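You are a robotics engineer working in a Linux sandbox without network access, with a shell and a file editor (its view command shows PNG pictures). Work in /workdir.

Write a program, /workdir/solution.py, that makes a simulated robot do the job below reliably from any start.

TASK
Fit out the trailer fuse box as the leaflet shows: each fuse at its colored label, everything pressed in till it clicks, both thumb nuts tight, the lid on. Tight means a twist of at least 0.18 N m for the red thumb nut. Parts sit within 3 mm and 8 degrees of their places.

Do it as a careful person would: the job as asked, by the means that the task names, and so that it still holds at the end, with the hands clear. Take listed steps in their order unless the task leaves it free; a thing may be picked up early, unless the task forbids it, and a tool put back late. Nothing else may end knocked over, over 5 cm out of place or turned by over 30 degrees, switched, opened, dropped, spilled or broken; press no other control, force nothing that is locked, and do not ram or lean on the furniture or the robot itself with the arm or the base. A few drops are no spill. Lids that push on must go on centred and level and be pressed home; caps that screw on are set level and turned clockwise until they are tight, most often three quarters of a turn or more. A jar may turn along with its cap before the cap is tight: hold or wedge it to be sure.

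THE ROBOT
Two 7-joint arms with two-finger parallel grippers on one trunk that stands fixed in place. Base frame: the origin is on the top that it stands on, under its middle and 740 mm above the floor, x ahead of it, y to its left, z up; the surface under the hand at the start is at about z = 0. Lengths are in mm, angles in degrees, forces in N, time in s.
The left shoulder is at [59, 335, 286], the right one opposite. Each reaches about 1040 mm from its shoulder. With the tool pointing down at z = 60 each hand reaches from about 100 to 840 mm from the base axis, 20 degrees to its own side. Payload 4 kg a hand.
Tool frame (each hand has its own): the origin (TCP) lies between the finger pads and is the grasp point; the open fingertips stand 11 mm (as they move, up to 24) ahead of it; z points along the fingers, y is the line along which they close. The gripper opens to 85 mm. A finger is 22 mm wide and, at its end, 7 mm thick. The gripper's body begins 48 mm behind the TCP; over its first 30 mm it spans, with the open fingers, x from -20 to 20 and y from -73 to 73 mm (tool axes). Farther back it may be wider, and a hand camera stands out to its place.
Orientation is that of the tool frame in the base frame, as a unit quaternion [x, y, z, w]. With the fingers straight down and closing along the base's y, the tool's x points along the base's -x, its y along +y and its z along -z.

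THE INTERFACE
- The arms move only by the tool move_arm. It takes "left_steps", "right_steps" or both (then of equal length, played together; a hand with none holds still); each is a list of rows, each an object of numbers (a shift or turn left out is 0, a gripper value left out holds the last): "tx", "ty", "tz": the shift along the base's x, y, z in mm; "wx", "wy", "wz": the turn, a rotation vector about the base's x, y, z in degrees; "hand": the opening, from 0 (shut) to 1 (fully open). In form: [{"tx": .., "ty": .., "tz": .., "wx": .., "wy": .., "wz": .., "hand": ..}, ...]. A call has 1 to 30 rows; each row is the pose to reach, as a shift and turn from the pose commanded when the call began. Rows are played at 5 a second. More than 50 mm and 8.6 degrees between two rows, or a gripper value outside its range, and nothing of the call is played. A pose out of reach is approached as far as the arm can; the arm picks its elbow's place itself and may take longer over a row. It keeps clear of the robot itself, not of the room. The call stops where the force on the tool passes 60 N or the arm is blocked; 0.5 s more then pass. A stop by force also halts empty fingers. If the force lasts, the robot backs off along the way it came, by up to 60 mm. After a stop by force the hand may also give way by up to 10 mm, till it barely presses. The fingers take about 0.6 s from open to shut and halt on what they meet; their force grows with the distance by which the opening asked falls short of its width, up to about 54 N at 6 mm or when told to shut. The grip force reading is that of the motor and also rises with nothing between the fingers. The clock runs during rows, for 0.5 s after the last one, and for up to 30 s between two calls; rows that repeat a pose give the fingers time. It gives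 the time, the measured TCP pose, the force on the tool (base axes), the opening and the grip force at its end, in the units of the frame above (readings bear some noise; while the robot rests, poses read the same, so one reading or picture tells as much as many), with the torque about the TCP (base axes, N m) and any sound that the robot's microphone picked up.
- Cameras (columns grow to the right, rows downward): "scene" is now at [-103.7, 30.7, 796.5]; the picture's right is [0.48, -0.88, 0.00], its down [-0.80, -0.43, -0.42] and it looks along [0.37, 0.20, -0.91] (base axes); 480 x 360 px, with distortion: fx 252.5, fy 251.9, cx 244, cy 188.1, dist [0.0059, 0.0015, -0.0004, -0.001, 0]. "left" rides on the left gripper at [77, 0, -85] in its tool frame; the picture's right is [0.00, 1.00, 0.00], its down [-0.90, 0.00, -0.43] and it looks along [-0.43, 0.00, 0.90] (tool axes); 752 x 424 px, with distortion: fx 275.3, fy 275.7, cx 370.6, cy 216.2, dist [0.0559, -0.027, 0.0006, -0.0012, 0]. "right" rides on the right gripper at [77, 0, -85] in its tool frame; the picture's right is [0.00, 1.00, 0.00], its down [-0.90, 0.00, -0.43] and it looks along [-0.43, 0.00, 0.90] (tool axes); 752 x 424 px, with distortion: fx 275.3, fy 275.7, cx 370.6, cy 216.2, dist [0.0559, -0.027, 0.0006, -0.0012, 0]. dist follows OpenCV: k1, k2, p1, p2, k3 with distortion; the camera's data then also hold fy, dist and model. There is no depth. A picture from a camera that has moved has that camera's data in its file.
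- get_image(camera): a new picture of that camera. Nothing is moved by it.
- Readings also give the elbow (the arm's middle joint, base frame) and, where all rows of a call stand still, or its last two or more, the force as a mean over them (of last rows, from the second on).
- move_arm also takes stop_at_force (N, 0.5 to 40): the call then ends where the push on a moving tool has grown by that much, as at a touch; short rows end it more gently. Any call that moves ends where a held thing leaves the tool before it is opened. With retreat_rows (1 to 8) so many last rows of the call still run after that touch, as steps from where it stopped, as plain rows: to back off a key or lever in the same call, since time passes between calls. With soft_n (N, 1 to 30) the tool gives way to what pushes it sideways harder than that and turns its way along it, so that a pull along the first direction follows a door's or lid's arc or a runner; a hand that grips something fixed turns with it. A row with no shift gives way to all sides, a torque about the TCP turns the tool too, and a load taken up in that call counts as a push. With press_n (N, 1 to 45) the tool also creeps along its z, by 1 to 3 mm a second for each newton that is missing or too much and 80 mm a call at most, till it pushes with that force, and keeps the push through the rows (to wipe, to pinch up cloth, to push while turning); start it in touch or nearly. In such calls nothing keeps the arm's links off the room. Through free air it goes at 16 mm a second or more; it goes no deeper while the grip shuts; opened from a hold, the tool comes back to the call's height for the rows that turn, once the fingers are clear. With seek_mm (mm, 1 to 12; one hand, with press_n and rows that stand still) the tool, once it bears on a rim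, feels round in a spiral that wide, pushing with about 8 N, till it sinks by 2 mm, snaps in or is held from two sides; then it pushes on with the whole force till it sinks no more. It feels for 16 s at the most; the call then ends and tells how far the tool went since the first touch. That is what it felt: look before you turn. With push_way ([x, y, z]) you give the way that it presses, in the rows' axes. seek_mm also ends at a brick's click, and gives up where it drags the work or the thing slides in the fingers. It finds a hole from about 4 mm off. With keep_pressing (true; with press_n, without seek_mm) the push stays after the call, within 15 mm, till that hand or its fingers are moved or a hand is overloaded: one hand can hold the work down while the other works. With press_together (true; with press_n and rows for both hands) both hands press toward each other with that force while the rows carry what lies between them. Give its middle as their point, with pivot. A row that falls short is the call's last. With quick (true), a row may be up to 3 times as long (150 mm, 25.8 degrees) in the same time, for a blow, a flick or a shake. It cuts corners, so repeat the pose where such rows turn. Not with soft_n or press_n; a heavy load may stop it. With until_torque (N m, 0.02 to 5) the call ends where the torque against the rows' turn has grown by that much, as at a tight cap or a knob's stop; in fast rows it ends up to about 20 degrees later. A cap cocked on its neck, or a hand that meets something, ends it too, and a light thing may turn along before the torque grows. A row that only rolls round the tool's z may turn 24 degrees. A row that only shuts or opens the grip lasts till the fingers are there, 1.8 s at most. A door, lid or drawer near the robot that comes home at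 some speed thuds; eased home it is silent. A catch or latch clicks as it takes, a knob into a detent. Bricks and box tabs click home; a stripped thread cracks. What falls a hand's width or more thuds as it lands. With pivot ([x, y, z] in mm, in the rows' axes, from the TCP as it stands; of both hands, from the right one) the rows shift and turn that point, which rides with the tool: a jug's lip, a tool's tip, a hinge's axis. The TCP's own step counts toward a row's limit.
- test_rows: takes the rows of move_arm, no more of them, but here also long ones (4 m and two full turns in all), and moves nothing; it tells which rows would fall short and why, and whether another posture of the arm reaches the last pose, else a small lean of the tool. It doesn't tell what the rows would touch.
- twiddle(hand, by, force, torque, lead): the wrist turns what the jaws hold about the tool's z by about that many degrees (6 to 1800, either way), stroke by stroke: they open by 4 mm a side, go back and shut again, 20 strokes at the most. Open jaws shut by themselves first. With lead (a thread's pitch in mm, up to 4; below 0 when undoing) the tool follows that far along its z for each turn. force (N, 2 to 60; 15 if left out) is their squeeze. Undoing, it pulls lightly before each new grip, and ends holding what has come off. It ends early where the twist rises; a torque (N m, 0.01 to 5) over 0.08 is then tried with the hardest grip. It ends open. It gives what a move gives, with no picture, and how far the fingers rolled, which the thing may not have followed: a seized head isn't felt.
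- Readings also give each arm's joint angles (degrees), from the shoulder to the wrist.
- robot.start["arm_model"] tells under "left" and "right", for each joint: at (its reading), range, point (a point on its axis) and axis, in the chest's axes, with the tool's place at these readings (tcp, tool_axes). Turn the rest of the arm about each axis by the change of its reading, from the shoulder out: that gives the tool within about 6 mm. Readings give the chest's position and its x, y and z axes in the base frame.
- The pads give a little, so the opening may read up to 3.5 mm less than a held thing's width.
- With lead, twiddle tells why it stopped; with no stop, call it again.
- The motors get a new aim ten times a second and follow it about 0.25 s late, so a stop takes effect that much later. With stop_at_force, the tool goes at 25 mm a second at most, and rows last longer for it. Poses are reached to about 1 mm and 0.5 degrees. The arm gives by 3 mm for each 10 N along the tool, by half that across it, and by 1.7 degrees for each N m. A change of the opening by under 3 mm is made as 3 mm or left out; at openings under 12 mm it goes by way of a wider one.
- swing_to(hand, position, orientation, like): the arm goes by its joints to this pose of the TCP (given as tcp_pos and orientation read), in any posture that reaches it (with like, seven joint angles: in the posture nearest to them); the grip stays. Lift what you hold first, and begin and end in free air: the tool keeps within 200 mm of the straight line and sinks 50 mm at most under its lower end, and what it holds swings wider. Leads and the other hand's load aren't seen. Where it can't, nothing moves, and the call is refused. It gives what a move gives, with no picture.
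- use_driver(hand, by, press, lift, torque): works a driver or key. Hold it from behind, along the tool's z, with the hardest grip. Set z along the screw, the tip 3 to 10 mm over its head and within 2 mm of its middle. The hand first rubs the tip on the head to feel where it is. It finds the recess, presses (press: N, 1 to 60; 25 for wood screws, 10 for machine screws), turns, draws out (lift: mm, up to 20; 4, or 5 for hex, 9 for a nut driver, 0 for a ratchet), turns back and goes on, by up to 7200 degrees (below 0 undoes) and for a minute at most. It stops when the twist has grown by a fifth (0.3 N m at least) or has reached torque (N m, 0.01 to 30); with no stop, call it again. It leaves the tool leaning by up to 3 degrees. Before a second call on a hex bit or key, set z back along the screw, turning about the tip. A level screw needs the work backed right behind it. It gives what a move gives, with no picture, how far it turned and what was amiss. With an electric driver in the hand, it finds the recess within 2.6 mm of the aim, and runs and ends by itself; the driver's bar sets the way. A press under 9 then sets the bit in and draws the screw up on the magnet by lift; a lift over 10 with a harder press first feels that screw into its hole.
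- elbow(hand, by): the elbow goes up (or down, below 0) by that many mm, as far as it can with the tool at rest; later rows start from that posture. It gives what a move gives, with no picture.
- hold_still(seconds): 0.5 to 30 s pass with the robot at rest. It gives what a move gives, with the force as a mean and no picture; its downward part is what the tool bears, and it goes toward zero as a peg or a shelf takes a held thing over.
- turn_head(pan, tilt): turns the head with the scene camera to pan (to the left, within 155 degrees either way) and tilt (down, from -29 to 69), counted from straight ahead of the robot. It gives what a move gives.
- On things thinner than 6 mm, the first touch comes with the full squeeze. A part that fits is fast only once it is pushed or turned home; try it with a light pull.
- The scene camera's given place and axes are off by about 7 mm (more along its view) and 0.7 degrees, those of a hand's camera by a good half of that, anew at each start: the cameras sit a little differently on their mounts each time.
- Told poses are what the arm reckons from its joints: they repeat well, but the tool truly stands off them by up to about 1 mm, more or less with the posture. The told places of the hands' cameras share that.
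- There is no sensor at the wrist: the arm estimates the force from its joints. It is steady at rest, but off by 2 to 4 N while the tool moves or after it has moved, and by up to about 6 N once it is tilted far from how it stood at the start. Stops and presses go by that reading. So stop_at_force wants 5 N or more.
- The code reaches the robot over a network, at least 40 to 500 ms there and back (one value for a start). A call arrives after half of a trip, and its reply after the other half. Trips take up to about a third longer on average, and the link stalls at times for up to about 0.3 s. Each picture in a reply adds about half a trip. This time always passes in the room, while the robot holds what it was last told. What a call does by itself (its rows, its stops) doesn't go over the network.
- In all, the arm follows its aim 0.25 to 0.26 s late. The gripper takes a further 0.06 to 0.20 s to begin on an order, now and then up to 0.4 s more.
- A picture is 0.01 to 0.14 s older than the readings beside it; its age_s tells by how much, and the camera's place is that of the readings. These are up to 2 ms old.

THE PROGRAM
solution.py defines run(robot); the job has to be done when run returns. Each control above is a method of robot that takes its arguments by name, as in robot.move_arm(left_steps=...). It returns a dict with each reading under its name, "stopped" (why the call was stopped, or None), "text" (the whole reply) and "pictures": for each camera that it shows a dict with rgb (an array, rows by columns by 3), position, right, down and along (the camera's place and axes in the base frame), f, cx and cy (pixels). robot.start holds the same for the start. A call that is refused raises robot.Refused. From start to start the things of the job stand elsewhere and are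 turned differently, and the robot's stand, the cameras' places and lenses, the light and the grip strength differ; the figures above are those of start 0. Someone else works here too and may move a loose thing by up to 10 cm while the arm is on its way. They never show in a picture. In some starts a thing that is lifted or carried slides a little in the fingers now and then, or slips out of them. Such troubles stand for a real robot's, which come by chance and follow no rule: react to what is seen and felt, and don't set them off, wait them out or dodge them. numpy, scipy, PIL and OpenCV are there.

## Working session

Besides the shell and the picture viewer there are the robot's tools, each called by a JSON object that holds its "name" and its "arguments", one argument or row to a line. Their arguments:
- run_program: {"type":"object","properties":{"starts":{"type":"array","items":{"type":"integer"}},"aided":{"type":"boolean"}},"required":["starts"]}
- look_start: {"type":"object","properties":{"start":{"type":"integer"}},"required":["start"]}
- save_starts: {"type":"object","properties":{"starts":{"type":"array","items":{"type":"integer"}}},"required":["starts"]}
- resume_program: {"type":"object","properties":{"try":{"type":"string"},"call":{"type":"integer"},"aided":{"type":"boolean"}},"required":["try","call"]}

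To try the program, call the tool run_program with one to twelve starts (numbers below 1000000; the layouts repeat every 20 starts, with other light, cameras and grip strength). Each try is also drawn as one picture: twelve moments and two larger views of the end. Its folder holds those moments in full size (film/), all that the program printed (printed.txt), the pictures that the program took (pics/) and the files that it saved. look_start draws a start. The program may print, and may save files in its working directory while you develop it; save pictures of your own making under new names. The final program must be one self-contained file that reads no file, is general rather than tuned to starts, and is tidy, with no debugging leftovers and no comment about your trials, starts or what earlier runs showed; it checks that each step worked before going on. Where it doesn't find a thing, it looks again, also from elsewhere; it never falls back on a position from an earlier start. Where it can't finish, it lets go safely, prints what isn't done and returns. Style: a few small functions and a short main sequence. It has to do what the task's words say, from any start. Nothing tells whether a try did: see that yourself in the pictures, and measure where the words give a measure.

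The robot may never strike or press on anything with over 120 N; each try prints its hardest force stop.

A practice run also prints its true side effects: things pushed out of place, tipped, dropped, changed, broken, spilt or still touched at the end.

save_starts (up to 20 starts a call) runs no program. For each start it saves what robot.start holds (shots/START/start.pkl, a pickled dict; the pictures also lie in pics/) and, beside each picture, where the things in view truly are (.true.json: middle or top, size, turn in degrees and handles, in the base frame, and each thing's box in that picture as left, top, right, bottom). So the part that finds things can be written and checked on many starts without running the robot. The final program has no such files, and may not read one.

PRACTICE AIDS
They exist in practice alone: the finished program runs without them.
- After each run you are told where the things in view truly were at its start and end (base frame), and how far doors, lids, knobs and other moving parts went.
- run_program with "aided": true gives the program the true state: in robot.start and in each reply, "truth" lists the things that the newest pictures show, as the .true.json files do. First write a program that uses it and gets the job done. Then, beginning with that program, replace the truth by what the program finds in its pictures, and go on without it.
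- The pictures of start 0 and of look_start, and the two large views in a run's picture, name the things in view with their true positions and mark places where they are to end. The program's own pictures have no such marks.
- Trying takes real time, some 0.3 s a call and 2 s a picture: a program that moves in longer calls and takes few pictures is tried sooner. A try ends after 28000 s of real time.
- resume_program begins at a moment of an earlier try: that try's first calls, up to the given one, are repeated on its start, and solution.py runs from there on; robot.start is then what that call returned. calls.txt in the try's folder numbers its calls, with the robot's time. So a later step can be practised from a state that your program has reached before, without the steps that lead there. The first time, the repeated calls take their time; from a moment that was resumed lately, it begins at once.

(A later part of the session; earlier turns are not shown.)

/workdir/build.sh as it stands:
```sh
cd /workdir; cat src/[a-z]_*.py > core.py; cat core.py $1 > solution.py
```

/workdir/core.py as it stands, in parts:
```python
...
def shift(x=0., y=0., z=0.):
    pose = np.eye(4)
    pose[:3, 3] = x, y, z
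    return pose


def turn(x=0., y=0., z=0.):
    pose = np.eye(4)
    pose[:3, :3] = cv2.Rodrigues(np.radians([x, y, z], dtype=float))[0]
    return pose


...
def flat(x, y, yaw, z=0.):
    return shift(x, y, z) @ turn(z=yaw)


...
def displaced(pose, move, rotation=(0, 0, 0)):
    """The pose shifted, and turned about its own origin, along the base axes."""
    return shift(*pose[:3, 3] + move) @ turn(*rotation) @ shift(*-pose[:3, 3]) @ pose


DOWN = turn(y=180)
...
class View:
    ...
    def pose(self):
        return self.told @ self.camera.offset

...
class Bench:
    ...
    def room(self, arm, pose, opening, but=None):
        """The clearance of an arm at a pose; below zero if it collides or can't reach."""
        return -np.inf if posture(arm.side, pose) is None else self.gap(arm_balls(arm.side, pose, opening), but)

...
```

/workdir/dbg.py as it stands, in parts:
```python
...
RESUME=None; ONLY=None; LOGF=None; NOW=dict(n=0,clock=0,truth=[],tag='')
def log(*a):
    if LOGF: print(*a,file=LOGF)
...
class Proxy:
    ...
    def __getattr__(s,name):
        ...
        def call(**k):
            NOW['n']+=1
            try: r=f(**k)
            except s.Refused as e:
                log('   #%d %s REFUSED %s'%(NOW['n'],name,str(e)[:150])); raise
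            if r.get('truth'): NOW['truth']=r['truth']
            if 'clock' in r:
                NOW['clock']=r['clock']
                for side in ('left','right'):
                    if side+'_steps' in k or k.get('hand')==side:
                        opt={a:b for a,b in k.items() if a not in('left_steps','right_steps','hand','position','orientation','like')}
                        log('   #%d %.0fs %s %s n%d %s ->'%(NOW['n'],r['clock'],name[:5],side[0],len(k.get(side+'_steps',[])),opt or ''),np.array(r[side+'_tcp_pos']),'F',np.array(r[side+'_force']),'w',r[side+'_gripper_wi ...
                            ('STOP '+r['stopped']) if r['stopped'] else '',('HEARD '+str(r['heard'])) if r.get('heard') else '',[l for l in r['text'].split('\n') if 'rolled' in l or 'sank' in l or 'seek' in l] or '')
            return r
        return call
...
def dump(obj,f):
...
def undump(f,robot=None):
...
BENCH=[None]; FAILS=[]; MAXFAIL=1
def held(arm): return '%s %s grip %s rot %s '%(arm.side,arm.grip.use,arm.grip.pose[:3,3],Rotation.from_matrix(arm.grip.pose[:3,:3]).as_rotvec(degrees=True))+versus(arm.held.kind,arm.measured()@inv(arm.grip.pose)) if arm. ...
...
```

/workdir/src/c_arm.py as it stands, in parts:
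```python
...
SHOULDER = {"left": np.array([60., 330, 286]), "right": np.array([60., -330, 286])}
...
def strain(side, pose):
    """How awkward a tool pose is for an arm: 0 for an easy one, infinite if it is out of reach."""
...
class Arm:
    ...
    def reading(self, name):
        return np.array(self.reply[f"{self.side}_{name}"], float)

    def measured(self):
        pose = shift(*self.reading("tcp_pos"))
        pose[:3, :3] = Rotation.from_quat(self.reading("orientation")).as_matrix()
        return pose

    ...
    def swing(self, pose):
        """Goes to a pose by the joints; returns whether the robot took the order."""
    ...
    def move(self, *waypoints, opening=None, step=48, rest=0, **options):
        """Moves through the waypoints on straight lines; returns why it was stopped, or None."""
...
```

```bash
cd /workdir; cat > lg <<'E'
#!/bin/sh
# lg run fromstep tostep : condensed log
awk -v a="$2" -v b="${3:-$2}" '/^STEP/{p=($2>=a&&$2<=b)} p' runs/$1/log.txt | grep -v "${4:-recognise\|take_stock\| look \|> travel\|< examine\|> examine}" | sed 's/  */ /g; s/np.float64//; s/\[ /[/g' | cut -c1-190
E
chmod +x lg; ./lg 015_start0 0
```

```text
STEP 0 relay at (47, 78) call 57 clock 171.3 cpu 41
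 #58 200s move_ r n6 -> [371.2 -67.5 111.2] F [2.1 -1.2 0.7] w 85.0 
 #60 206s swing r n0 -> [417.2 -28.3 111.5] F [1. 0.1 -0.2] w 85.0 
 #61 208s move_ r n1 -> [417.3 -28.3 111.7] F [1. 0.1 -0.3] w 85.0 
 #63 216s swing r n0 -> [430.9 -102. 111.9] F [-0.7 -0.4 -0.9] w 85.0 
 #64 217s move_ r n1 -> [431. -102.1 111.8] F [-0.8 -0.4 -0.8] w 85.0 
 < measure ('flasher', True, 'est [422.4 -128.7 14. ] y-96 t90 | err [-0.6 1.3 -0. ] true y-4.0 t91')
 < measure ('blue', True, 'est [410.2 -8.6 4.5] y145 t90 | err [0.2 0.4 -0.5] true y178.0 t90')
 < measure ('relay', True, 'est [416.7 -69.2 14. ] y92 t90 | err [-0.3 -0.2 0. ] true y-15.0 t90')
 < plan_pick ('right', 'hand over', (47.0), '(421.7,-69.0,29.0 y2 t180)')
 #66 226s swing r n0 -> [421.5 -68.8 110.4] F [1.4 -1.5 1.6] w 85.0 
 #67 227s move_ r n2 -> [421.3 -69.2 79. ] F [0.4 0.7 1.1] w 47.2 
 #69 228s move_ r n2 -> [421.5 -69.1 79.2] F [0. 0.3 0.9] w 47.2 
 #70 232s move_ r n3 {'stop_at_force': 12} -> [421.3 -69.1 28.7] F [-0.5 0.2 1.1] w 47.2 
 #71 233s move_ r n2 -> [421.4 -69. 29. ] F [-0.3 0.1 1.5] w 30.4 
 #72 234s move_ r n2 -> [421.5 -69.4 79.8] F [1.4 1.7 0.4] w 30.4 
 < pick right hand over grip [-1.5 -15. 2.7] rot [-69.3 69.3 69.3] est [416.7 -69.4 64.8] y89 t90 | err [-0.3 -0.4 -0.2] true y120.0 t90
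 > hand_over 
 #73 236s move_ r n2 -> [421.3 -69.5 150.3] F [0.2 -1.1 -1.1] w 30.4 
 #74 241s swing r n0 -> [410. 0.1 149.4] F [-1.2 0.5 0.2] w 30.4 
 #75 242s move_ r n1 -> [410. 0.2 149.4] F [-1.1 0.5 0.1] w 30.4 
 #76 246s swing l n0 -> [411.1 69.4 197.7] F [1.7 -0.7 0.3] w 85.0 
 #77 247s move_ l n1 -> [411.4 69.3 198.1] F [1.3 0.2 0.4] w 50.3 
 < check_hold (None, 'right hand over grip [-1.4 -15.7 2.1] rot [-69.4 69.8 69.6] est [409.8 15.1 142.2] y0 t45 | err [-0.2 1.1 0.2] true y-90.0 t45')
 #80 249s move_ l n2 -> [410.5 56.2 183.3] F [0.6 -0.3 0.4] w 44.5 
 #81 252s move_ l n2 {'stop_at_force': 12} -> [410.8 34.8 161.5] F [1.6 0. -0.1] w 44.5 
 #82 253s move_ l n2 -> [410.5 34.5 162.1] F [1.4 -0.8 0.6] w 28.1 
 #83 254s move_ r n2 -> [410.1 0.5 150.4] F [0.3 0.5 -0.2] w 55.4 
 #84 256s move_ r n2 -> [409.6 -35.9 185.5] F [-1.2 0.3 -1.2] w 55.4 
 < check_hold (None, 'left fit grip [-1.1 -0.1 35.9] rot [179.9 -1. 2.1] est [409.6 14.6 141.8] y-0 t45 | err [-0.4 -0.4 -0.2] true y-90.0 t45')
 #87 263s swing r n0 -> [289.6 -600.2 330.6] F [0.8 0. 0. ] w 55.4 
 #88 264s move_ r n1 -> [289.8 -600.1 330.5] F [1. 0. 0.] w 85.0 
 < hand_over left fit grip [-1.1 -0.1 35.9] rot [179.9 -1. 2.1] est [409.6 14.6 141.8] y-0 t45 | err [-0.4 -0.4 -0.2] true y-90.0 t45
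 > lower 
 ! lower the hand can't bring it to its place
 > recover 
 #89 266s move_ l n2 -> [410.5 34.7 162. ] F [1.7 -0.3 0.6] w 28.1 
 > set_down 
 ! travel there is no free way for the arm
 ! set_down there is no free way for the arm
 ! recover there is no free way for the arm
 > recover 
 #90 268s move_ l n2 -> [410.5 34.7 162. ] F [1.6 -0.3 0.5] w 28.1 
 > set_down 
 ! travel there is no free way for the arm
 ! set_down there is no free way for the arm
 ! recover there is no free way for the arm
 > recover 
 #91 270s move_ l n2 -> [410.5 34.7 162. ] F [1.6 -0.4 0.7] w 28.1 
 > set_down 
 ! travel there is no free way for the arm
 ! set_down there is no free way for the arm
 ! recover there is no free way for the arm
 #92 277s swing l n0 -> [289.7 600.1 329.7] F [0.9 0.4 0.2] w 28.1 
 #93 278s move_ l n1 -> [290. 599.9 330.2] F [0.2 0.6 -0.2] w 28.1 
 #94 283s swing r n0 -> [350.5 -219.2 111.3] F [2.5 -0.6 -0.5] w 85.0 
 #95 284s move_ r n1 -> [351. -219.3 111.7] F [2.3 -0.7 -0.4] w 85.0 
 #97 291s swing r n0 -> [407.9 -198.4 112.2] F [0.4 -0.1 0.8] w 85.0 
 #98 292s move_ r n1 -> [407.8 -198.4 112.3] F [0.5 -0.2 0.9] w 85.0 
 #100 300s swing r n0 -> [395.3 -272.4 111.9] F [0.2 -1.7 -0.2] w 85.0 
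 #101 301s move_ r n1 -> [395.2 -272.4 111.8] F [0.3 -1.7 -0.3] w 85.0 
 < measure ('relay', True, 'est [383.9 -239.7 14. ] y-23 t90 | err [-1.1 0.3 0. ] true y-127.0 t90')
 < plan_pick ('right', 'hand over', (47.0), '(381.9,-244.3,29.0 y67 t180)')
 #103 319s swing r n0 -> [382. -244.4 110. ] F [0.8 -2.3 2.3] w 85.0 
 #104 320s move_ r n2 -> [382.5 -244.2 79. ] F [0.6 -0.7 0.4] w 47.2 
 #106 322s move_ r n2 -> [382.4 -244.2 79.1] F [0.6 -0.6 0.3] w 47.2 
 #107 325s move_ r n3 {'stop_at_force': 12} -> [381.6 -244.3 29.2] F [0.5 -0.2 3.2] w 47.2 
 #108 326s move_ r n2 -> [381.8 -244.2 29.5] F [0.5 0. 3.5] w 30.4 
 #109 328s move_ r n2 -> [381.9 -244.1 79.8] F [-0.5 -0.8 -1.4] w 30.4 
 < pick right hand over grip [-1.5 -15.5 2.3] rot [-69.3 -69.3 -69.3] est [383.9 -239.4 64.3] y-23 t90 | err [-0.1 -0.4 -0.7] true y-172.0 t90
 > hand_over 
 #110 329s move_ r n2 -> [381.9 -244. 149.8] F [2.5 -0.7 1.1] w 30.4 
 #111 334s swing r n0 -> [410.1 -0.1 149.7] F [-0.6 -0.4 0.1] w 30.4 
 #112 335s move_ r n1 -> [410. -0.1 149.9] F [-0.7 -0.3 0.2] w 30.4 
 #113 340s swing l n0 -> [410.9 69.6 197.9] F [1.1 1. 0.6] w 28.1 
 #114 342s move_ l n1 -> [411.2 69.8 198. ] F [0.9 0.9 1.1] w 50.3 HEARD thud 
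 < check_hold (None, 'right hand over grip [-0.8 -16. 2.7] rot [-68.1 -68.4 -70.7] est [409.3 14.4 141.6] y-0 t47 | err [-0.7 -0.6 -1.4] true y-90.0 t45')
 #117 344s move_ l n2 -> [410.9 56.8 181.3] F [1. 0.9 1.8] w 44.5 
 #118 347s move_ l n2 {'stop_at_force': 12} -> [410.8 35. 160. ] F [-0.4 0.1 1.3] w 44.5 
 #119 348s move_ l n2 -> [410.7 34.5 161.2] F [-0.3 -1.6 2.9] w 28.5 
 #120 350s move_ r n2 -> [409.9 0.2 150.2] F [-0.6 0. -1.1] w 55.4 
 #121 351s move_ r n2 -> [410.1 -36.1 185.6] F [1. 1.2 -1.1] w 55.4 
 < check_hold (None, 'left fit grip [-0.4 -1. 35. ] rot [179.3 -1.5 -0.4] est [409.5 15.3 141.5] y1 t46 | err [-0.5 0.3 -0.5] true y-90.0 t45')
 #124 356s swing r n0 -> [289.5 -600.6 330. ] F [0.9 2.2 0.1] w 55.4 
 #125 358s move_ r n1 -> [289.9 -600.3 329.9] F [1. 2.2 0.2] w 85.0 
 < hand_over left fit grip [-0.4 -1. 35. ] rot [179.3 -1.5 -0.4] est [409.5 15.3 141.5] y1 t46 | err [-0.5 0.3 -0.5] true y-90.0 t45
 > lower 
 #126 363s swing l n0 -> [296.4 348.2 150.2] F [-0.5 2.1 1.2] w 28.1 
 #127 364s move_ l n3 -> [296.1 347.6 102.1] F [0.7 0.6 -0.2] w 28.1 
 < check_hold (None, 'left fit grip [0.2 -0.5 35.1] rot [178.8 -1.4 -4.5] est [295.5 348.2 74.4] y-0 t2 | err [0.5 0.2 -0.6] true y-91.0 t1')
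 #129 366s move_ l n2 -> [296.8 347.9 93.9] F [-0.7 1.6 -1.7] w 28.1 
 #130 368s move_ l n7 {'stop_at_force': 10} -> [298.2 348.5 74.6] F [1.7 2.3 0.3] w 28.1 STOP stopped in row 7 (left hand): the force on the tool changed by as much as was asked; the command
 < lower 
 > press 
 #131 370s move_ l n4 -> [298.5 348.2 74.1] F [0.5 2.2 15.7] w 28.1 
 #132 371s move_ l n3 -> [298. 348.3 72.7] F [-1.1 1.9 23.2] w 28.1 
 #133 372s move_ l n2 -> [297.9 348.3 72.7] F [-1.4 0. 28.6] w 28.1 
 #134 373s move_ l n2 -> [297.8 348.5 70. ] F [-1.8 2.1 28.8] w 28.1 HEARD snap 
 #135 374s move_ l n1 -> [297.8 348.5 70. ] F [2.8 2.8 -0.4] w 28.1 
 < press True
 #136 376s move_ l n2 -> [296.6 348.4 71.3] F [0.9 1.2 -0.7] w 37.4 
 #137 377s move_ l n2 -> [298.7 349.5 121.6] F [-0.1 0.4 0.4] w 37.4 
```

View /workdir/runs/015_start0/film.png

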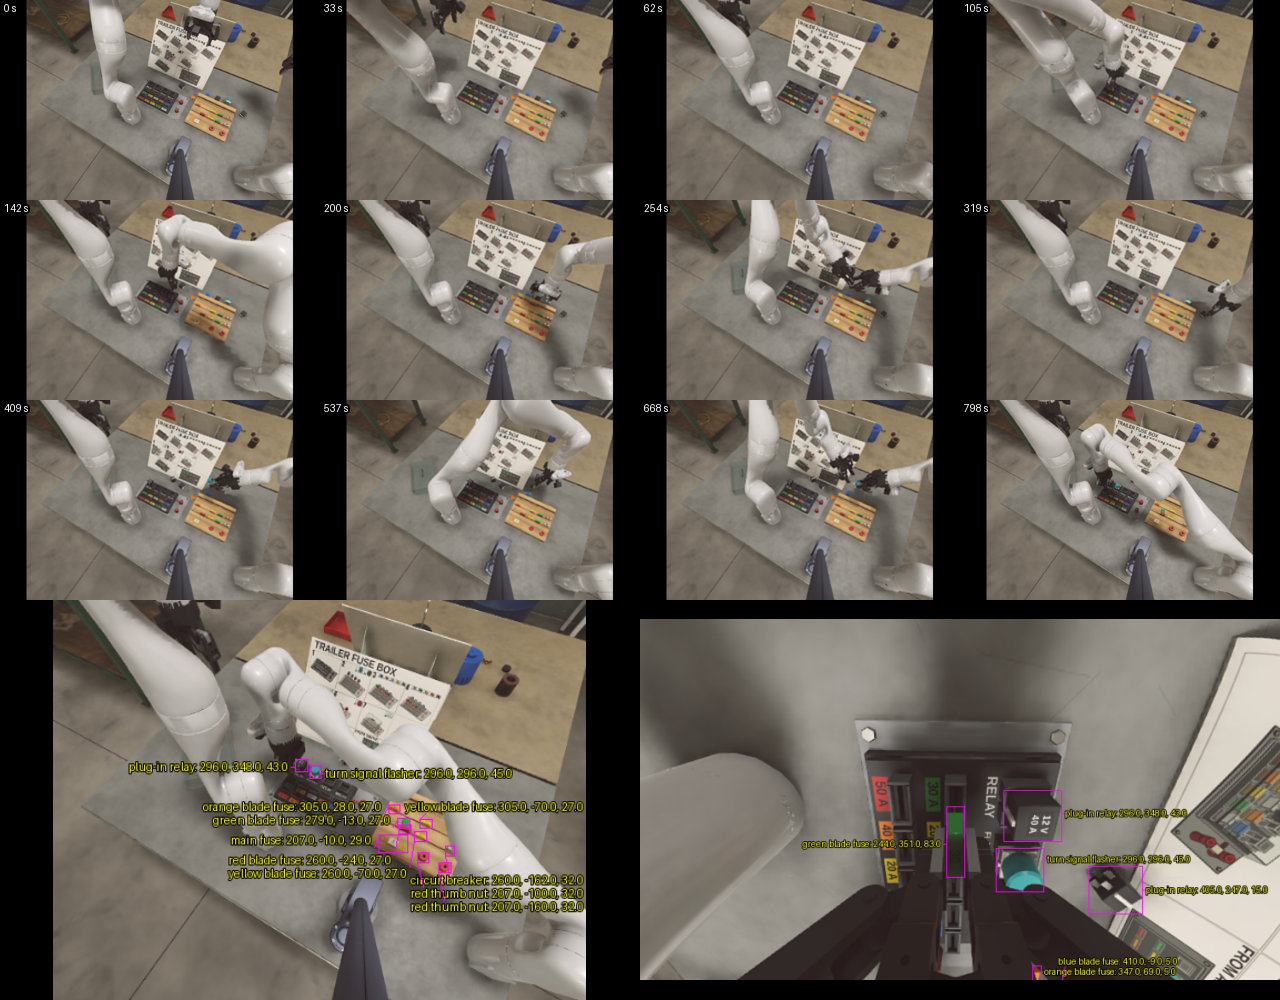

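```bash
cd /workdir && ./lg 015_start0 4 4 | cut -c1-175; ./lg 015_start0 1 1 | grep "<\|!" | cut -c1-175
```

```text
STEP 4 green at (-6, 80) call 276 clock 710.0 cpu 87
 < plan_pick ('right', 'fit', 25, '(259.7,-116.1,54.0 y90 t180)')
 #277 717s swing r n0 -> [259.5 -116.7 110.1] F [1.4 -0.4 1.5] w 85.0 
 #278 718s move_ r n2 -> [259.7 -116.5 103.8] F [-0.5 1.5 0.7] w 40.6 
 #280 721s move_ r n2 -> [259.7 -116.5 103.9] F [-0.6 1.5 0.7] w 24.6 
 #281 724s move_ r n3 {'stop_at_force': 12} -> [259.5 -116.3 54.3] F [0.6 0.8 2.7] w 24.6 
 #282 725s move_ r n2 -> [259.6 -116.2 54.4] F [0.6 0.9 2.8] w 9.0 
 #283 726s move_ r n2 -> [259.6 -116.4 105. ] F [2.1 0.8 -1.7] w 9.0 
 < pick right fit grip [-0. -0.2 32.4] rot [127.3 127.3 0. ] est [259.6 -116.3 77.1] y-0 t0 | err [0.6 -0.3 0.1] true y-90.0 t0
 > lower 
 #284 728s move_ r n2 -> [260. -116.2 151. ] F [-0.6 1.2 -0.3] w 9.0 
 #285 731s swing r n0 -> [203.5 205.5 149.9] F [1.8 0.5 1.5] w 9.0 
 #286 733s move_ r n6 -> [243.2 349.9 99.3] F [0.4 0.7 2. ] w 9.0 
 < check_hold (None, 'right fit grip [0.2 1.1 33.6] rot [125.7 127.4 -0.4] est [242.7 349.3 70.2] y-0 t1 | err [-0.3 -0.7 -0.8] true y-90.0 t0')
 #288 735s move_ r n2 -> [243.3 350.9 92.4] F [0.7 -0.3 1.5] w 9.0 
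 #289 737s move_ r n7 {'stop_at_force': 10} -> [243.9 351.9 71.8] F [3.1 3.5 -2.3] w 9.0 STOP stopped in row 7 (right hand): the force on the tool changed by as much as was as
 < lower 
 > press 
 #290 739s move_ r n4 -> [243.9 351.9 71.8] F [2.1 -0.2 5.3] w 9.0 
 #291 740s move_ r n3 -> [243.9 351.9 71.8] F [1.7 -2.4 10.4] w 9.0 
 #292 741s move_ r n2 -> [244. 351.9 71.8] F [1.2 -4.1 14.3] w 9.0 
 #293 743s move_ r n2 -> [244. 351.9 71.8] F [0.8 -5.1 16.9] w 9.0 
 #294 744s move_ r n2 -> [244. 351.9 71.8] F [0.6 -6.3 19.4] w 9.0 
 #295 745s move_ r n2 -> [244. 351.9 71.8] F [0.3 -7.6 22.1] w 9.0 
 #296 746s move_ r n2 -> [244. 351.9 71.8] F [-0.6 -10.6 26. ] w 9.0 
 #297 747s move_ r n1 -> [244. 351.9 71.8] F [2.9 2.6 -3.6] w 9.0 
 < press False
 > recover 
 #298 748s move_ r n2 -> [244. 351.9 71.8] F [2.6 1.9 -7.3] w 9.0 
 #299 750s move_ r n2 -> [243.7 351.2 117.3] F [2.4 0.4 -1.1] w 9.0 
 > set_down 
 ! set_down there is no room to lay it down
 ! recover there is no room to lay it down
 > recover 
 #300 751s move_ r n2 -> [244. 351.3 114.2] F [0.5 0.3 1.4] w 9.0 
 > set_down 
 ! set_down there is no room to lay it down
 ! recover there is no room to lay it down
 > recover 
 #301 753s move_ r n2 -> [244. 351.3 114.2] F [0.6 0.4 1.4] w 9.0 
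 > set_down 
 ! set_down there is no room to lay it down
 ! recover there is no room to lay it down
 < plan_pick ('right', 'fit', 25, '(304.9,-115.9,54.0 y91 t180)')
 #302 758s move_ r n4 -> [204.7 207.6 150.1] F [1.3 1. 1.4] w 9.0 
 #303 761s swing r n0 -> [304.9 -115.8 150.3] F [0.8 2. 0. ] w 9.0 
 #304 762s move_ r n3 -> [304.9 -115.3 103.9] F [1.5 -0.4 2.7] w 41.0 
 #306 765s move_ r n2 -> [304.5 -116.5 104.1] F [1.3 -0.6 1.5] w 25.0 
 #307 768s move_ r n3 {'stop_at_force': 12} -> [304.3 -116.5 53.8] F [-0.4 -0.2 2.6] w 25.0 
 #308 769s move_ r n2 -> [304.5 -116.4 54. ] F [-0.4 -0.3 3. ] w 9.0 
 #309 771s move_ r n2 -> [304.3 -116.8 103.8] F [0.6 0.2 1.4] w 9.0 
 < pick right fit grip [0. 0.2 32. ] rot [127.3 127.3 0. ] est [304.4 -117. 76.3] y1 t0 | err [0.4 -0. -0.7] true y-89.0 t0
 > lower 
 #310 772s move_ r n2 -> [304.3 -116.9 150.1] F [-1.2 0.2 0.2] w 9.0 
 #311 775s swing r n0 -> [204.2 205.9 149.2] F [-0.2 -0.4 1. ] w 9.0 
 #312 777s move_ r n6 -> [243.4 350.3 98.8] F [1.1 -0.7 1.5] w 9.0 
 < check_hold (None, 'right fit grip [0.5 1.2 33.4] rot [126. 127.6 -0.6] est [242.8 349.6 69.9] y-1 t1 | err [-0.2 -0.4 -1.1] true y-90.0 t0')
 #314 779s move_ r n2 -> [244. 350.8 91.5] F [1.1 -1.2 3.4] w 9.0 
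 #315 781s move_ r n7 {'stop_at_force': 10} -> [243.9 351.9 71. ] F [1.3 0. 1.7] w 9.0 STOP stopped in row 7 (right hand): the force on the tool changed by as much as was aske
 < lower 
 > press 
 #316 783s move_ r n4 -> [243.9 351.9 71. ] F [0.2 -4.1 10.3] w 9.0 
 #317 784s move_ r n3 -> [244. 351.9 71. ] F [-0.4 -6.3 15.5] w 9.0 
 #318 785s move_ r n2 -> [244. 351.9 71. ] F [-0.7 -7.6 17.9] w 9.0 
 #319 787s move_ r n2 -> [244. 351.9 71. ] F [-1.1 -9. 21.6] w 9.0 
 #320 788s move_ r n2 -> [244. 351.8 70.9] F [-2.1 -12.7 25.8] w 9.0 
 #321 789s move_ r n2 -> [243.9 351.7 70.8] F [-2.5 -15.1 26.1] w 9.4 
 #322 790s move_ r n2 -> [243.9 351.6 70.6] F [-2.6 -15.6 30.5] w 9.4 
 #323 791s move_ r n1 -> [243.9 351.7 70.6] F [0.7 -2.7 3.3] w 9.4 
 < press False
 > recover 
 #324 792s move_ r n2 -> [243.9 351.8 70.7] F [0.9 -1. 0.7] w 9.4 
 #325 794s move_ r n2 -> [244.7 355.6 126.2] F [0.3 0.6 7.5] w 9.0 
 > set_down 
 ! set_down there is no room to lay it down
 ! recover there is no room to lay it down
 > recover 
 #326 795s move_ r n2 -> [243.7 351.1 109.9] F [-1.2 0.2 0.7] w 9.0 
 > set_down 
 ! set_down there is no room to lay it down
 ! recover there is no room to lay it down
 > recover 
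 #327 797s move_ r n2 -> [243.7 351.1 110.1] F [-1.2 0.3 0.8] w 9.0 
 #328 798s move_ r n1 -> [243.7 351.1 110.1] F [-1.2 0.2 0.8] w 9.0 
 > set_down 
 ! set_down there is no room to lay it down
 ! recover there is no room to lay it down
NOT DONE
END call 328 clock 798.1 cpu 94
 < plan_pick ('right', 'hand over', (47.0), '(415.5,-128.0,29.0 y-6 t180)')
 < pick right hand over grip [-1.5 -14.9 2.6] rot [-69.3 -69.3 -69.3] est [422.4 -129.1 64.7] y-94 t90 | err [-0.6 -0.1 -0.3] true y6.0 t90
 < check_hold (None, 'right hand over grip [-0.3 -13. 1.7] rot [-65.8 -65.4 -70.6] est [408.8 14.6 144.6] y0 t50 | err [-1.2 -1.4 -0.4] true y-90.0 t45')
 < check_hold (None, 'left fit grip [-2.8 -1.7 38.6] rot [179.8 -0.8 4.9] est [409.6 15.2 143.1] y-2 t50 | err [-0.4 -0.8 -1.9] true y-90.0 t45')
 < hand_over left fit grip [-2.8 -1.7 38.6] rot [179.8 -0.8 4.9] est [409.6 15.2 143.1] y-2 t50 | err [-0.4 -0.8 -1.9] true y-90.0 t45
 ! lower the hand can't bring it to its place
 ! travel there is no free way for the arm
 ! set_down there is no free way for the arm
 ! recover there is no free way for the arm
 ! travel there is no free way for the arm
 ! set_down there is no free way for the arm
 ! recover there is no free way for the arm
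 ! travel there is no free way for the arm
 ! set_down there is no free way for the arm
 ! recover there is no free way for the arm
 < measure ('flasher', False, 'est [423.2 -128.8 14. ] y-97 t90 | err [89.2 -18.8 -23. ] true y40.0 t91')
 < measure ('flasher', True, 'est [333.4 -110.2 37.5] y-57 t90 | err [-0.6 -0.2 0.5] true y40.0 t91')
 < plan_pick ('left', 'shift', (54.0), '(342.3,-102.5,56.5 y41 t150)')
 < pick left shift grip [-20.8 -11.9 9.5] rot [-80.9 46.7 -46.7] est [334.1 -109.2 87.2] y-95 t90 | err [1.1 0.8 0.2] true y41.0 t90
 < set_down 
 < measure ('flasher', True, 'est [489.9 -18.9 15.5] y117 t90 | err [-0.1 0.1 0.5] true y-149.0 t91')
 < plan_pick ('left', 'shift', (44.0), '(492.9,-24.0,29.3 y-60 t180)')
 < pick left shift grip [-15.6 -0. 15.7] rot [127.3 0. 127.3] est [490.6 -19.2 65.9] y35 t90 | err [0.6 -0.2 -0.1] true y-149.0 t90
 < set_down 
 < measure ('flasher', True, 'est [489.6 -18.7 15.5] y56 t90 | err [-0.4 0.3 0.5] true y151.0 t91')
 < plan_pick ('left', 'hand over', (44.0), '(492.9,-12.6,29.3 y-119 t180)')
 < pick left hand over grip [-15.8 0. 2.6] rot [127.3 0. 127.3] est [490.1 -19. 65.2] y121 t90 | err [0.1 0. 0.2] true y151.0 t90
 < check_hold (None, 'left hand over grip [-16.6 -0.4 4.5] rot [132.1 0.9 121.1] est [410.2 -14.5 144.1] y-90 t40 | err [0.2 0.5 -0.9] true y179.0 t46')
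 < check_hold (None, 'right fit grip [-2.6 -0.2 39. ] rot [-179.4 1.2 -9.3] est [410.1 -14. 144.3] y-89 t46 | err [0.1 1. 0.3] true y179.0 t46')
 < hand_over right fit grip [-2.6 -0.2 39. ] rot [-179.4 1.2 -9.3] est [410.1 -14. 144.3] y-89 t46 | err [0.1 1. 0.3] true y179.0 t46
 < check_hold (None, 'right fit grip [-3.6 -0.6 40.8] rot [-178.9 0.9 -15.8] est [293.8 296.4 74.3] y-0 t4 | err [-2.2 0.4 -2.7] true y-91.0 t0')
 < lower 
 < press True
```

```bash
cd /workdir && python - <<'E'
s=open('dbg.py').read()
s=s.replace("'F',np.array(r[side+'_force']),'w'","'F',np.array(r[side+'_force']),*(['M',np.array(r[side+'_moment']).round(2).tolist()] if abs(r[side+'_force'][2])>6 or name=='twiddle' else []),'w'")
s=s.replace("('STOP '+r['stopped'])","('STOP '+r['stopped'].split('hand): ')[-1][:60])")
s=s.replace("[l for l in r['text'].split('\\n') if 'rolled' in l or 'sank' in l or 'seek' in l] or ''","[l[:230] for l in r['text'].split('\\n') if not l.startswith(('left','right','clock','chest','head','heard','stopped in','truth')) and ('press_n' in k or name=='twiddle')] or ''")
open('dbg.py','w').write(s)
E
cat > cfg.py <<'E'
TRIES=1; MAXFAIL=9; RESUME='/workdir/runs/015_start0/ck_00.pk'; ONLY=[4,5,6,7,14,15,17]
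PROBE=[]; MODE=[0]
def note(arm):
    PROBE.append((arm.side,arm.pose.copy(),arm.measured(),arm.reading('force'),arm.reading('moment'),arm.reading('joint angles'))); pickle.dump(PROBE,open('probe.pk','wb'))
def press(arm):
    start=arm.pose; MODE[0]+=1; out=(start[:3,3]-SHOULDER[arm.side])*(1,1,0); out/=norm(out); side=np.cross((0,0,1),out)
    if MODE[0] in(1,4):
        for z,r,s,t in ((5,0,0,0),(10,0,0,0),(14,0,0,0),(14,-3,0,0),(14,-6,0,0),(14,-6,0,1.5),(14,-3,3,0),(5,0,0,0)):
            k=.6 if MODE[0]==4 else 1
            arm.move(displaced(start,k*(out*r+side*s-(0,0,z)),side*t),rest=3); note(arm)
    opt={1:{},2:dict(soft_n=3),3:dict(seek_mm=3)}.get(MODE[0],{})
    arm.move(rest=25 if MODE[0]!=3 else 2,press_n=45,**opt); clicked=bool(arm.reply.get('heard'))
    arm.move(rest=1,press_n=1); arm.move(rest=10,press_n=1)
    arm.swing(arm.measured())
    return True
def check_hold(arm,views): 
    dump(dict(bench=BENCH[0],args=(arm,views),truth=NOW['truth']),'a_%04d_check_hold.pk'%NOW['n']); log(' < hold',held(arm))
def seat_options(bench, arm, grip, seats):
    poses = [(arm.box @ seat @ grip.pose, seat) for seat in seats]
    options = [(strain(arm.side, pose) + strain(arm.side, shift(z=40) @ pose), seat) for pose, seat in poses if bench.room(arm, shift(z=3) @ pose, grip.width + 6) > -2]
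    return sorted((option for option in options if option[0] < np.inf), key=itemgetter(0))
E
sh build.sh "dbg.py cfg.py"; python -c "import solution"
```

```text
(no output)
```

{"name": "resume_program", "arguments": {
  "try": "015_start0",
  "call": 57,
  "aided": true
}}

```text
start 0: the program ran to its end; ended at 1196 s after 359 calls; force stops 0; side effects: none; picture: runs/016_start0/film.png
truly, at the start (base frame, mm): main fuse middle [207.0, -10.0, 29.0], turned 0.0 degrees; green blade fuse middle [260.0, -116.0, 27.0], turned -90.0 degrees; yellow blade fuse middle [305.0, -70.0, 27.0], turned -90.0 degrees; circuit breaker middle [305.0, -162.0, 32.0], turned -90.0 degrees; orange blade fuse middle [347.0, 69.0, 5.0], turned 92.0 degrees; blue blade fuse middle [410.0, -9.0, 5.0], turned 178.0 degrees; red blade fuse middle [260.0, -24.0, 27.0], turned -90.0 degrees; orange blade fuse middle [305.0, 22.0, 27.0], turned -90.0 degrees; yellow blade fuse middle [260.0, -70.0, 27.0], turned -90.0 degrees; green blade fuse middle [305.0, -116.0, 27.0], turned -90.0 degrees; circuit breaker middle [260.0, -162.0, 32.0], turned -90.0 degrees; plug-in relay middle [385.0, -240.0, 14.0], turned -127.0 degrees; turn signal flasher middle [423.0, -130.0, 14.0], turned -4.0 degrees; plug-in relay middle [417.0, -69.0, 14.0], turned -15.0 degrees; plug-in relay middle [398.0, 166.0, 14.0], turned -31.0 degrees; red thumb nut middle [207.0, -100.0, 32.0], turned -90.0 degrees
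truly, at the end (base frame, mm): main fuse middle [249.0, 121.0, 37.0], turned -90.0 degrees; green blade fuse middle [258.0, -123.0, 37.0], turned 11.0 degrees; yellow blade fuse middle [305.0, -70.0, 27.0], turned -90.0 degrees; circuit breaker middle [304.0, -162.0, 32.0], turned -90.0 degrees; orange blade fuse middle [347.0, 69.0, 5.0], turned 92.0 degrees; blue blade fuse middle [410.0, -9.0, 5.0], turned 178.0 degrees; red blade fuse middle [260.0, -24.0, 27.0], turned -90.0 degrees; orange blade fuse middle [20.0, -127.0, 15.0], turned 32.0 degrees; yellow blade fuse middle [244.0, 311.0, 43.0], turned -90.0 degrees; green blade fuse middle [305.0, -116.0, 27.0], turned -90.0 degrees; circuit breaker middle [244.0, 270.0, 45.0], turned -90.0 degrees; plug-in relay middle [385.0, -240.0, 14.0], turned -127.0 degrees; turn signal flasher middle [423.0, -130.0, 14.0], turned -4.0 degrees; plug-in relay middle [417.0, -69.0, 14.0], turned -15.0 degrees; plug-in relay middle [398.0, 166.0, 14.0], turned -31.0 degrees; red thumb nut middle [207.0, -100.0, 32.0], turned -90.0 degrees
green at (-6, 80): it didn't click in
Not done: green at (-6, 80)
orange at (-6, -40): it didn't click in
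Not done: orange at (-6, -40)
lid: no lid is to be found
Not done: lid
```

```bash
cd /workdir; ./lg 016_start0 4 7 | awk '/> lower/{p=1} /STEP/{print;p=0} /<|!/{if(!p)print} p' | cut -c1-260 | grep -v "swing"
```

```text
STEP 4 green at (-6, 80) call 57 clock 171.3 cpu 0
 < plan_pick ('right', 'fit', 25, '(259.7,-116.1,54.0 y90 t180)')
 < pick right fit grip [0. -0.1 32. ] rot [127.3 127.3 0. ] est [259.2 -115.6 76.7] y-1 t0 | err [0.2 0.4 -0.3] true y-91.0 t0
 > lower 
 #65 189s move_ r n2 -> [260. -116. 150.6] F [0.8 1.6 0. ] w 9.0 
 #67 195s move_ r n6 -> [243.4 350.1 99.1] F [0.6 -0.7 -0.8] w 9.0 
 < hold right fit grip [0. -0.1 32. ] rot [127.3 127.3 0. ] est [243.5 350.2 71.6] y0 t0 | err [0.5 0.2 -0.4] true y-90.0 t0
 #69 196s move_ r n2 -> [243.3 349.6 90.5] F [0.5 -1.6 0.2] w 9.0 
 #70 199s move_ r n7 {'stop_at_force': 10} -> [243.9 351. 75.3] F [0.7 0.3 1.2] w 9.0 STOP the force on the tool changed by as much as was asked; the c 
 < lower 
 > recover 
 #71 200s move_ r n2 -> [243.9 351.1 75.5] F [2. 2.2 0.6] w 9.0 
 #72 201s move_ r n2 -> [243. 349.8 110.4] F [0.4 -1.3 -1.4] w 9.0 
 > set_down 
 ! set_down there is no room to lay it down
 ! recover there is no room to lay it down
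 > recover 
 #73 203s move_ r n2 -> [243. 349.9 110.1] F [0.5 -1.3 -1.2] w 9.0 
 > set_down 
 ! set_down there is no room to lay it down
 ! recover there is no room to lay it down
 > recover 
 #74 205s move_ r n2 -> [243. 349.9 110. ] F [0.5 -1.2 -1.3] w 9.0 
 > set_down 
 ! set_down there is no room to lay it down
 ! recover there is no room to lay it down
NOT DONE
STEP 5 yellow at (-6, 40) call 74 clock 204.7 cpu 4
 < plan_pick ('right', 'fit', 25, '(259.7,-69.7,54.0 y90 t180)')
 < pick right fit grip [0. 0. 32.] rot [127.3 127.3 0. ] est [259.6 -69.7 76.6] y0 t0 | err [-0.4 0.3 -0.4] true y-90.0 t0
 > lower 
 #83 222s move_ r n2 -> [260.1 -69.6 150.6] F [-0.1 1.5 -0.7] w 9.0 
 #85 228s move_ r n3 -> [243.4 310. 98.9] F [1.4 0.3 2.1] w 9.0 
 < hold right fit grip [0. 0. 32.] rot [127.3 127.3 0. ] est [243.4 310. 71.4] y0 t0 | err [0.4 0. -0.6] true y-90.0 t0
 #87 230s move_ r n2 -> [243.5 310.3 91. ] F [0.6 1. 1.1] w 9.0 
 #88 232s move_ r n7 {'stop_at_force': 10} -> [243.7 311.4 72.9] F [0.1 2.3 -1.7] w 9.0 STOP the force on the tool changed by as much as was asked; the c 
 < lower 
 #89 234s move_ r n4 -> [243.7 311.2 73. ] F [-0.1 2. 4.8] w 9.0 
 #90 235s move_ r n4 -> [243.7 311.2 73. ] F [-0.9 -1.4 11.8] M [-0.09, -0.19, 0.09] w 9.0 
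 #91 237s move_ r n4 -> [243.7 311.4 72.4] F [-1.4 -3.1 16.5] M [-0.21, -0.17, 0.1] w 9.0 
 #92 238s move_ r n4 -> [243.7 310.8 72.4] F [0.9 1.4 13.7] M [0.0, -0.14, 0.08] w 9.0 
 #93 240s move_ r n4 -> [243.5 310.3 72.3] F [2.7 6.5 11. ] M [0.27, -0.16, 0.06] w 9.0 
 #94 242s move_ r n4 -> [243.9 311.2 72.2] F [2.9 7.9 10. ] M [0.32, -0.25, 0.04] w 9.0 
 #95 243s move_ r n4 -> [243.6 310.7 72.1] F [3.4 0.2 13. ] M [0.04, -0.3, 0.09] w 9.0 
 #96 245s move_ r n4 -> [243.9 311. 72.1] F [1.2 2.4 3.2] w 9.0 
 #97 251s move_ r n25 {'press_n': 45} -> [244.2 311.2 70.4] F [-4.2 -19.5 43.3] M [0.06, -0.03, 0.07] w 9.0 
 #98 252s move_ r n1 {'press_n': 1} -> [244.2 311.2 70.3] F [-2.3 -12.8 29.7] M [0.39, -0.06, 0.03] w 9.0 
 #99 254s move_ r n10 {'press_n': 1} -> [244.1 311.4 70.3] F [1.3 2.6 1.5] w 9.0 
 #101 257s move_ r n2 -> [244.1 311.3 70.2] F [0.2 -0.8 0.5] w 17.6 
 #102 258s move_ r n2 -> [243.4 310.1 120.5] F [2.4 -0.7 -0.3] w 17.6 
STEP 6 breaker at (-6, 0) call 102 clock 258.0 cpu 6
 < plan_pick ('right', 'fit', 25, '(260.0,-161.6,58.5 y91 t180)')
 < pick right fit grip [-0. -0.2 36.5] rot [127.3 127.3 0. ] est [259.3 -162.8 82.2] y1 t0 | err [0.3 0.2 0.2] true y-88.0 t0
 > lower 
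 #110 274s move_ r n2 -> [259.6 -163.2 150.2] F [1.4 1. -0.1] w 9.0 
 #112 280s move_ r n3 -> [243.6 269.9 103.3] F [0.1 0.5 0.6] w 9.0 
 < hold right fit grip [-0. -0.2 36.5] rot [127.3 127.3 0. ] est [243.6 270.2 76.3] y0 t0 | err [0.6 0.2 0.3] true y-90.0 t0
 #114 282s move_ r n2 -> [243.3 269.6 94.9] F [0.1 -0.8 -1.1] w 9.0 
 #115 284s move_ r n7 {'stop_at_force': 10} -> [243.9 270.7 72.4] F [-0.7 -2.8 6.5] M [0.02, -0.32, -0.07] w 9.0 
 < lower 
 #116 290s move_ r n25 {'press_n': 45, 'soft_n': 3} -> [244.3 270.1 71.4] F [-0.7 -2.6 44.1] M [0.01, -0.31, -0.01] w 9.0 HEARD snap 
 #117 291s move_ r n1 {'press_n': 1} -> [244.3 270.1 71.4] F [1.1 3.5 30.6] M [0.19, -0.38, 0.0] w 9.0 
 #118 294s move_ r n10 {'press_n': 1} -> [244.3 270.1 71.4] F [4.1 16.8 0.2] w 9.0 
 #120 296s move_ r n2 -> [244.3 270.1 71.4] F [-0.8 -1.5 0.3] w 17.6 
 #121 297s move_ r n2 -> [245. 269.4 122.2] F [2. -1.4 0.9] w 17.6 
STEP 7 orange at (-6, -40) call 121 clock 297.2 cpu 7
 < plan_pick ('right', 'fit', 25, '(304.6,22.8,54.0 y89 t180)')
 < pick right fit grip [-0. -0.2 32. ] rot [127.3 127.3 0. ] est [304.5 22.1 77.2] y-0 t0 | err [0.5 0.1 0.2] true y-90.0 t1
 > lower 
 #129 312s move_ r n2 -> [304.4 22. 149.9] F [-0.2 -0.1 -0.4] w 9.0 
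 #131 316s move_ r n3 -> [243.6 230.2 99.1] F [0.4 -1.1 2.5] w 9.0 
 < hold right fit grip [-0. -0.2 32. ] rot [127.3 127.3 0. ] est [243.6 230.4 71.6] y-0 t0 | err [0.6 0.4 -0.4] true y-90.0 t0
 #133 318s move_ r n2 -> [243.4 229.6 91.1] F [0.3 0.3 2.3] w 9.0 
 #134 320s move_ r n7 {'stop_at_force': 10} -> [243.8 231. 74.3] F [-1.4 0.9 1.8] w 9.0 STOP the force on the tool changed by as much as was asked; the c 
 < lower 
 > recover 
 #135 321s move_ r n2 -> [243.8 230.8 74.4] F [-0.7 2.7 0.3] w 9.0 
 #136 322s move_ r n2 -> [243.5 229.5 111.9] F [-0.5 0.5 0.3] w 9.0 
 > set_down 
 ! set_down there is no room to lay it down
 ! recover there is no room to lay it down
 > recover 
 #137 324s move_ r n2 -> [243.6 229.6 111.4] F [-0.7 0.7 0.5] w 9.0 
 > set_down 
 ! set_down there is no room to lay it down
 ! recover there is no room to lay it down
 > recover 
 #138 326s move_ r n2 -> [243.6 229.6 111.4] F [-0.8 0.8 0.6] w 9.0 
 > set_down 
 ! set_down there is no room to lay it down
 ! recover there is no room to lay it down
NOT DONE
```

```bash
cd /workdir && grep place_box runs/015_start0/log.txt; ./lg 016_start0 14 15 | awk '/> lower/{p=1} /STEP/{print;p=0} /<|!/{if(!p)print} p' | cut -c1-420 | grep -v "swing"; ./lg 016_start0 17 17 xxx | grep "<\|!" | head -12
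```

```text
 < place_box ['(249.6,270.6,0.0 y0 t0)', '(249.4,270.2,0.0 y0 t0)']
STEP 14 main fuse call 138 clock 325.8 cpu 11
 < measure ('main fuse', True, 'est [206.2 -9.6 28.5] y-0 t0 | err [-0.8 0.4 -0.5] true y0.0 t0')
 < plan_pick ('right', 'fit', 38, '(206.2,-9.6,46.7 y90 t180)')
 < pick right fit grip [0. -0.4 24.7] rot [127.3 127.3 0. ] est [206.1 -9.7 79.1] y0 t0 | err [0.1 0.3 0.1] true y0.0 t0
 > lower 
 #159 375s move_ r n1 -> [205.6 -10.6 110.6] F [1.2 0.7 0.3] w 21.8 
 #161 382s move_ r n2 -> [249.1 120.1 80.6] F [-0.2 -0.3 1.3] w 21.8 
 < hold right fit grip [0. -0.4 24.7] rot [127.3 127.3 0. ] est [249.6 120.1 62.4] y-90 t0 | err [-0.4 0.1 -0.6] true y-90.0 t0
 #163 383s move_ r n2 -> [249.2 120.3 72.3] F [0.8 -0.5 0.5] w 21.8 
 #164 385s move_ r n6 {'stop_at_force': 10} -> [249.8 120.8 54.8] F [0.5 0.7 4.8] w 21.8 
 < lower 
 #165 387s move_ r n2 -> [249.8 120.7 54.7] F [0. 1.2 0.1] w 30.8 
 #166 388s move_ r n2 -> [249.6 119.8 102.2] F [-1.2 0.1 -0.1] w 30.8 
STEP 15 thumb nut at (31, -150) call 166 clock 388.4 cpu 13
 < measure ('nut', True, 'est [206.4 -159.6 31.6] y-28 t0 | err [-0.6 -59.6 -0.4] true y-90.0 t0')
 < measure ('nut', True, 'est [206.2 -99.7 31.6] y148 t0 | err [-0.8 0.3 -0.4] true y-90.0 t0')
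 < plan_pick ('left', 'fit', 43, '(206.4,-159.6,50.4 y-163 t180)')
 < pick left fit grip [-0. -0. 28.6] rot [68.9 -166.3 -0. ] est [206.2 -159.5 81.6] y-28 t0 | err [-0.8 -59.5 49.6] true y-90.0 t0
 > lower 
 #186 438s move_ l n1 -> [206.2 -159.7 110.1] F [0.3 1.9 -1. ] w 25.7 
 #188 445s move_ l n2 -> [281. 121.4 85.6] F [0.9 0.3 -1.5] w 25.7 
 < hold left fit grip [-0. -0. 28.6] rot [68.9 -166.3 -0. ] est [281. 121.5 66.6] y90 t0 | err [74. 221.5 34.6] true y-90.0 t0
 #190 446s move_ l n2 -> [281.2 120.7 77.8] F [0.6 1. -1.3] w 25.7 
 #191 448s move_ l n4 {'stop_at_force': 10} -> [280.9 120.2 68.3] F [0.1 0.9 0.1] w 25.0 STOP the force on the tool changed by as much as was asked; the c 
 < lower 
 #192 515s twidd l n0 {'by': 1800, 'torque': 0.3, 'lead': 0.25} -> [280.9 119.9 68.1] F [-0.4 1.2 0.1] M [-0.35, -0.12, -0.11] w 37.8 ['fingers rolled: 950.0', 'strokes: 6']
 #193 585s twidd l n0 {'by': 1800, 'torque': 0.3, 'lead': 0.25} -> [281.1 119.9 66.9] F [0.5 1.1 -0.4] M [-0.37, -0.06, 0.03] w 37.8 ['fingers rolled: 900.0', 'strokes: 6']
 #194 624s twidd l n0 {'by': 1800, 'torque': 0.3, 'lead': 0.25} -> [282. 120.2 66.6] F [0.8 1.9 0.8] M [-0.49, 0.03, -0.04] w 37.8 STOP the twist at the wrist rose to the torque asked for ['
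 #195 625s move_ l n2 -> [282. 120.2 66.6] F [0.8 1.9 0.9] w 47.2 
 #196 626s move_ l n2 -> [282.6 120.2 116.7] F [0.2 1.7 -1. ] w 47.2 
 < measure ('lid', False, 'est [197.4 653.4 37.5] no truth')
 < take_stock ('lid', ['(200.4,656.4,0.0 y135 t0)'])
 < examine 
 < measure ('lid', False, 'est [200.4 656.4 37.5] no truth')
 < take_stock ('lid', ['(200.4,656.4,0.0 y135 t0)'])
 < examine 
 < measure ('lid', False, 'est [200.4 656.4 37.5] no truth')
 < take_stock ('lid', ['(200.4,656.4,0.0 y135 t0)'])
 < examine 
 < measure ('lid', False, 'est [200.4 656.4 37.5] no truth')
 < take_stock ('lid', ['(200.4,656.4,0.0 y135 t0)'])
 < examine 
```

```bash
cd /workdir && cat > cfg.py <<'E'
def run(robot):
    bench=undump('/workdir/runs/015_start0/ck_00.pk',robot)['bench']; arm=bench.arms[1]; arm.reply=robot.start
    arm.swing(arm.measured()); base=arm.pose.copy(); base[:3,:3]=(flat(0,0,90+180)@DOWN)[:3,:3]; base[:3,3]=(243.6,310.2,0)
    if (inv(base)@arm.pose)[0,0]<0: base=base@turn(z=180)
    out=open('probe.txt','w',buffering=1)
    for dx,dy,rot in ((0,0,0),(0,-1,0),(0,-2,0),(0,-3,0),(0,2,0),(-1.5,0,0),(-2.5,0,0),(2,0,0),(0,0,4)):
        arm.move(shift(dx,dy,86)@base@turn(z=rot),rest=1); line=[]
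        for z in (80,78,76,74,72,70,68,66,64,62):
            arm.move(shift(dx,dy,z)@base@turn(z=rot),rest=2); p=arm.reading('tcp_pos'); f=arm.reading('force')
            line.append('%d:%.1f,%.1f,%.1f[%.0f,%.0f,%.0f]%s'%(z,p[0]-243.6,p[1]-310.2,p[2],*f,arm.reply.get('heard') or ''))
            if f[2]>11: break
        print(dx,dy,rot,' '.join(line),file=out)
E
sh build.sh "dbg.py cfg.py"; python -c "import solution"; grep -n "^8[5-8] " runs/016_start0/calls.txt
```

```text
85:85 228.0 s move_arm
86:86 228.3 s get_image
87:87 229.6 s move_arm
88:88 232.0 s move_arm
```

{"name": "resume_program", "arguments": {
  "try": "016_start0",
  "call": 87,
  "aided": true
}}

```text
start 0: the program ran to its end; ended at 340 s after 80 calls; force stops 0; side effects: wj blade is still touched; picture: runs/017_start0/film.png
truly, at the start (base frame, mm): main fuse middle [207.0, -10.0, 29.0], turned 0.0 degrees; green blade fuse middle [260.0, -116.0, 27.0], turned -90.0 degrees; yellow blade fuse middle [305.0, -70.0, 27.0], turned -90.0 degrees; circuit breaker middle [305.0, -162.0, 32.0], turned -90.0 degrees; orange blade fuse middle [347.0, 69.0, 5.0], turned 92.0 degrees; blue blade fuse middle [410.0, -9.0, 5.0], turned 178.0 degrees; red blade fuse middle [260.0, -24.0, 27.0], turned -90.0 degrees; orange blade fuse middle [305.0, 22.0, 27.0], turned -90.0 degrees; yellow blade fuse middle [260.0, -70.0, 27.0], turned -90.0 degrees; green blade fuse middle [305.0, -116.0, 27.0], turned -90.0 degrees; circuit breaker middle [260.0, -162.0, 32.0], turned -90.0 degrees; plug-in relay middle [385.0, -240.0, 14.0], turned -127.0 degrees; turn signal flasher middle [423.0, -130.0, 14.0], turned -4.0 degrees; plug-in relay middle [417.0, -69.0, 14.0],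 turned -15.0 degrees; plug-in relay middle [398.0, 166.0, 14.0], turned -31.0 degrees; red thumb nut middle [207.0, -100.0, 32.0], turned -90.0 degrees
truly, at the end (base frame, mm): main fuse middle [207.0, -10.0, 29.0], turned 0.0 degrees; green blade fuse middle [258.0, -123.0, 37.0], turned 9.0 degrees; yellow blade fuse middle [305.0, -70.0, 27.0], turned -90.0 degrees; circuit breaker middle [305.0, -162.0, 32.0], turned -90.0 degrees; orange blade fuse middle [347.0, 69.0, 5.0], turned 92.0 degrees; blue blade fuse middle [410.0, -9.0, 5.0], turned 178.0 degrees; red blade fuse middle [260.0, -24.0, 27.0], turned -90.0 degrees; orange blade fuse middle [305.0, 22.0, 27.0], turned -90.0 degrees; yellow blade fuse middle [244.0, 311.0, 48.0], turned -93.0 degrees; green blade fuse middle [305.0, -116.0, 27.0], turned -90.0 degrees; circuit breaker middle [260.0, -163.0, 32.0], turned -90.0 degrees; turn signal flasher middle [423.0, -130.0, 14.0], turned -4.0 degrees; plug-in relay middle [417.0, -69.0, 14.0], turned -15.0 degrees; plug-in relay middle [398.0, 166.0, 14.0], turned -31.0 degrees; red thumb nut middle [207.0, -100.0, 32.0], turned -90.0 degrees; red thumb nut middle [207.0, -160.0, 32.0], turned -90.0 degrees
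```

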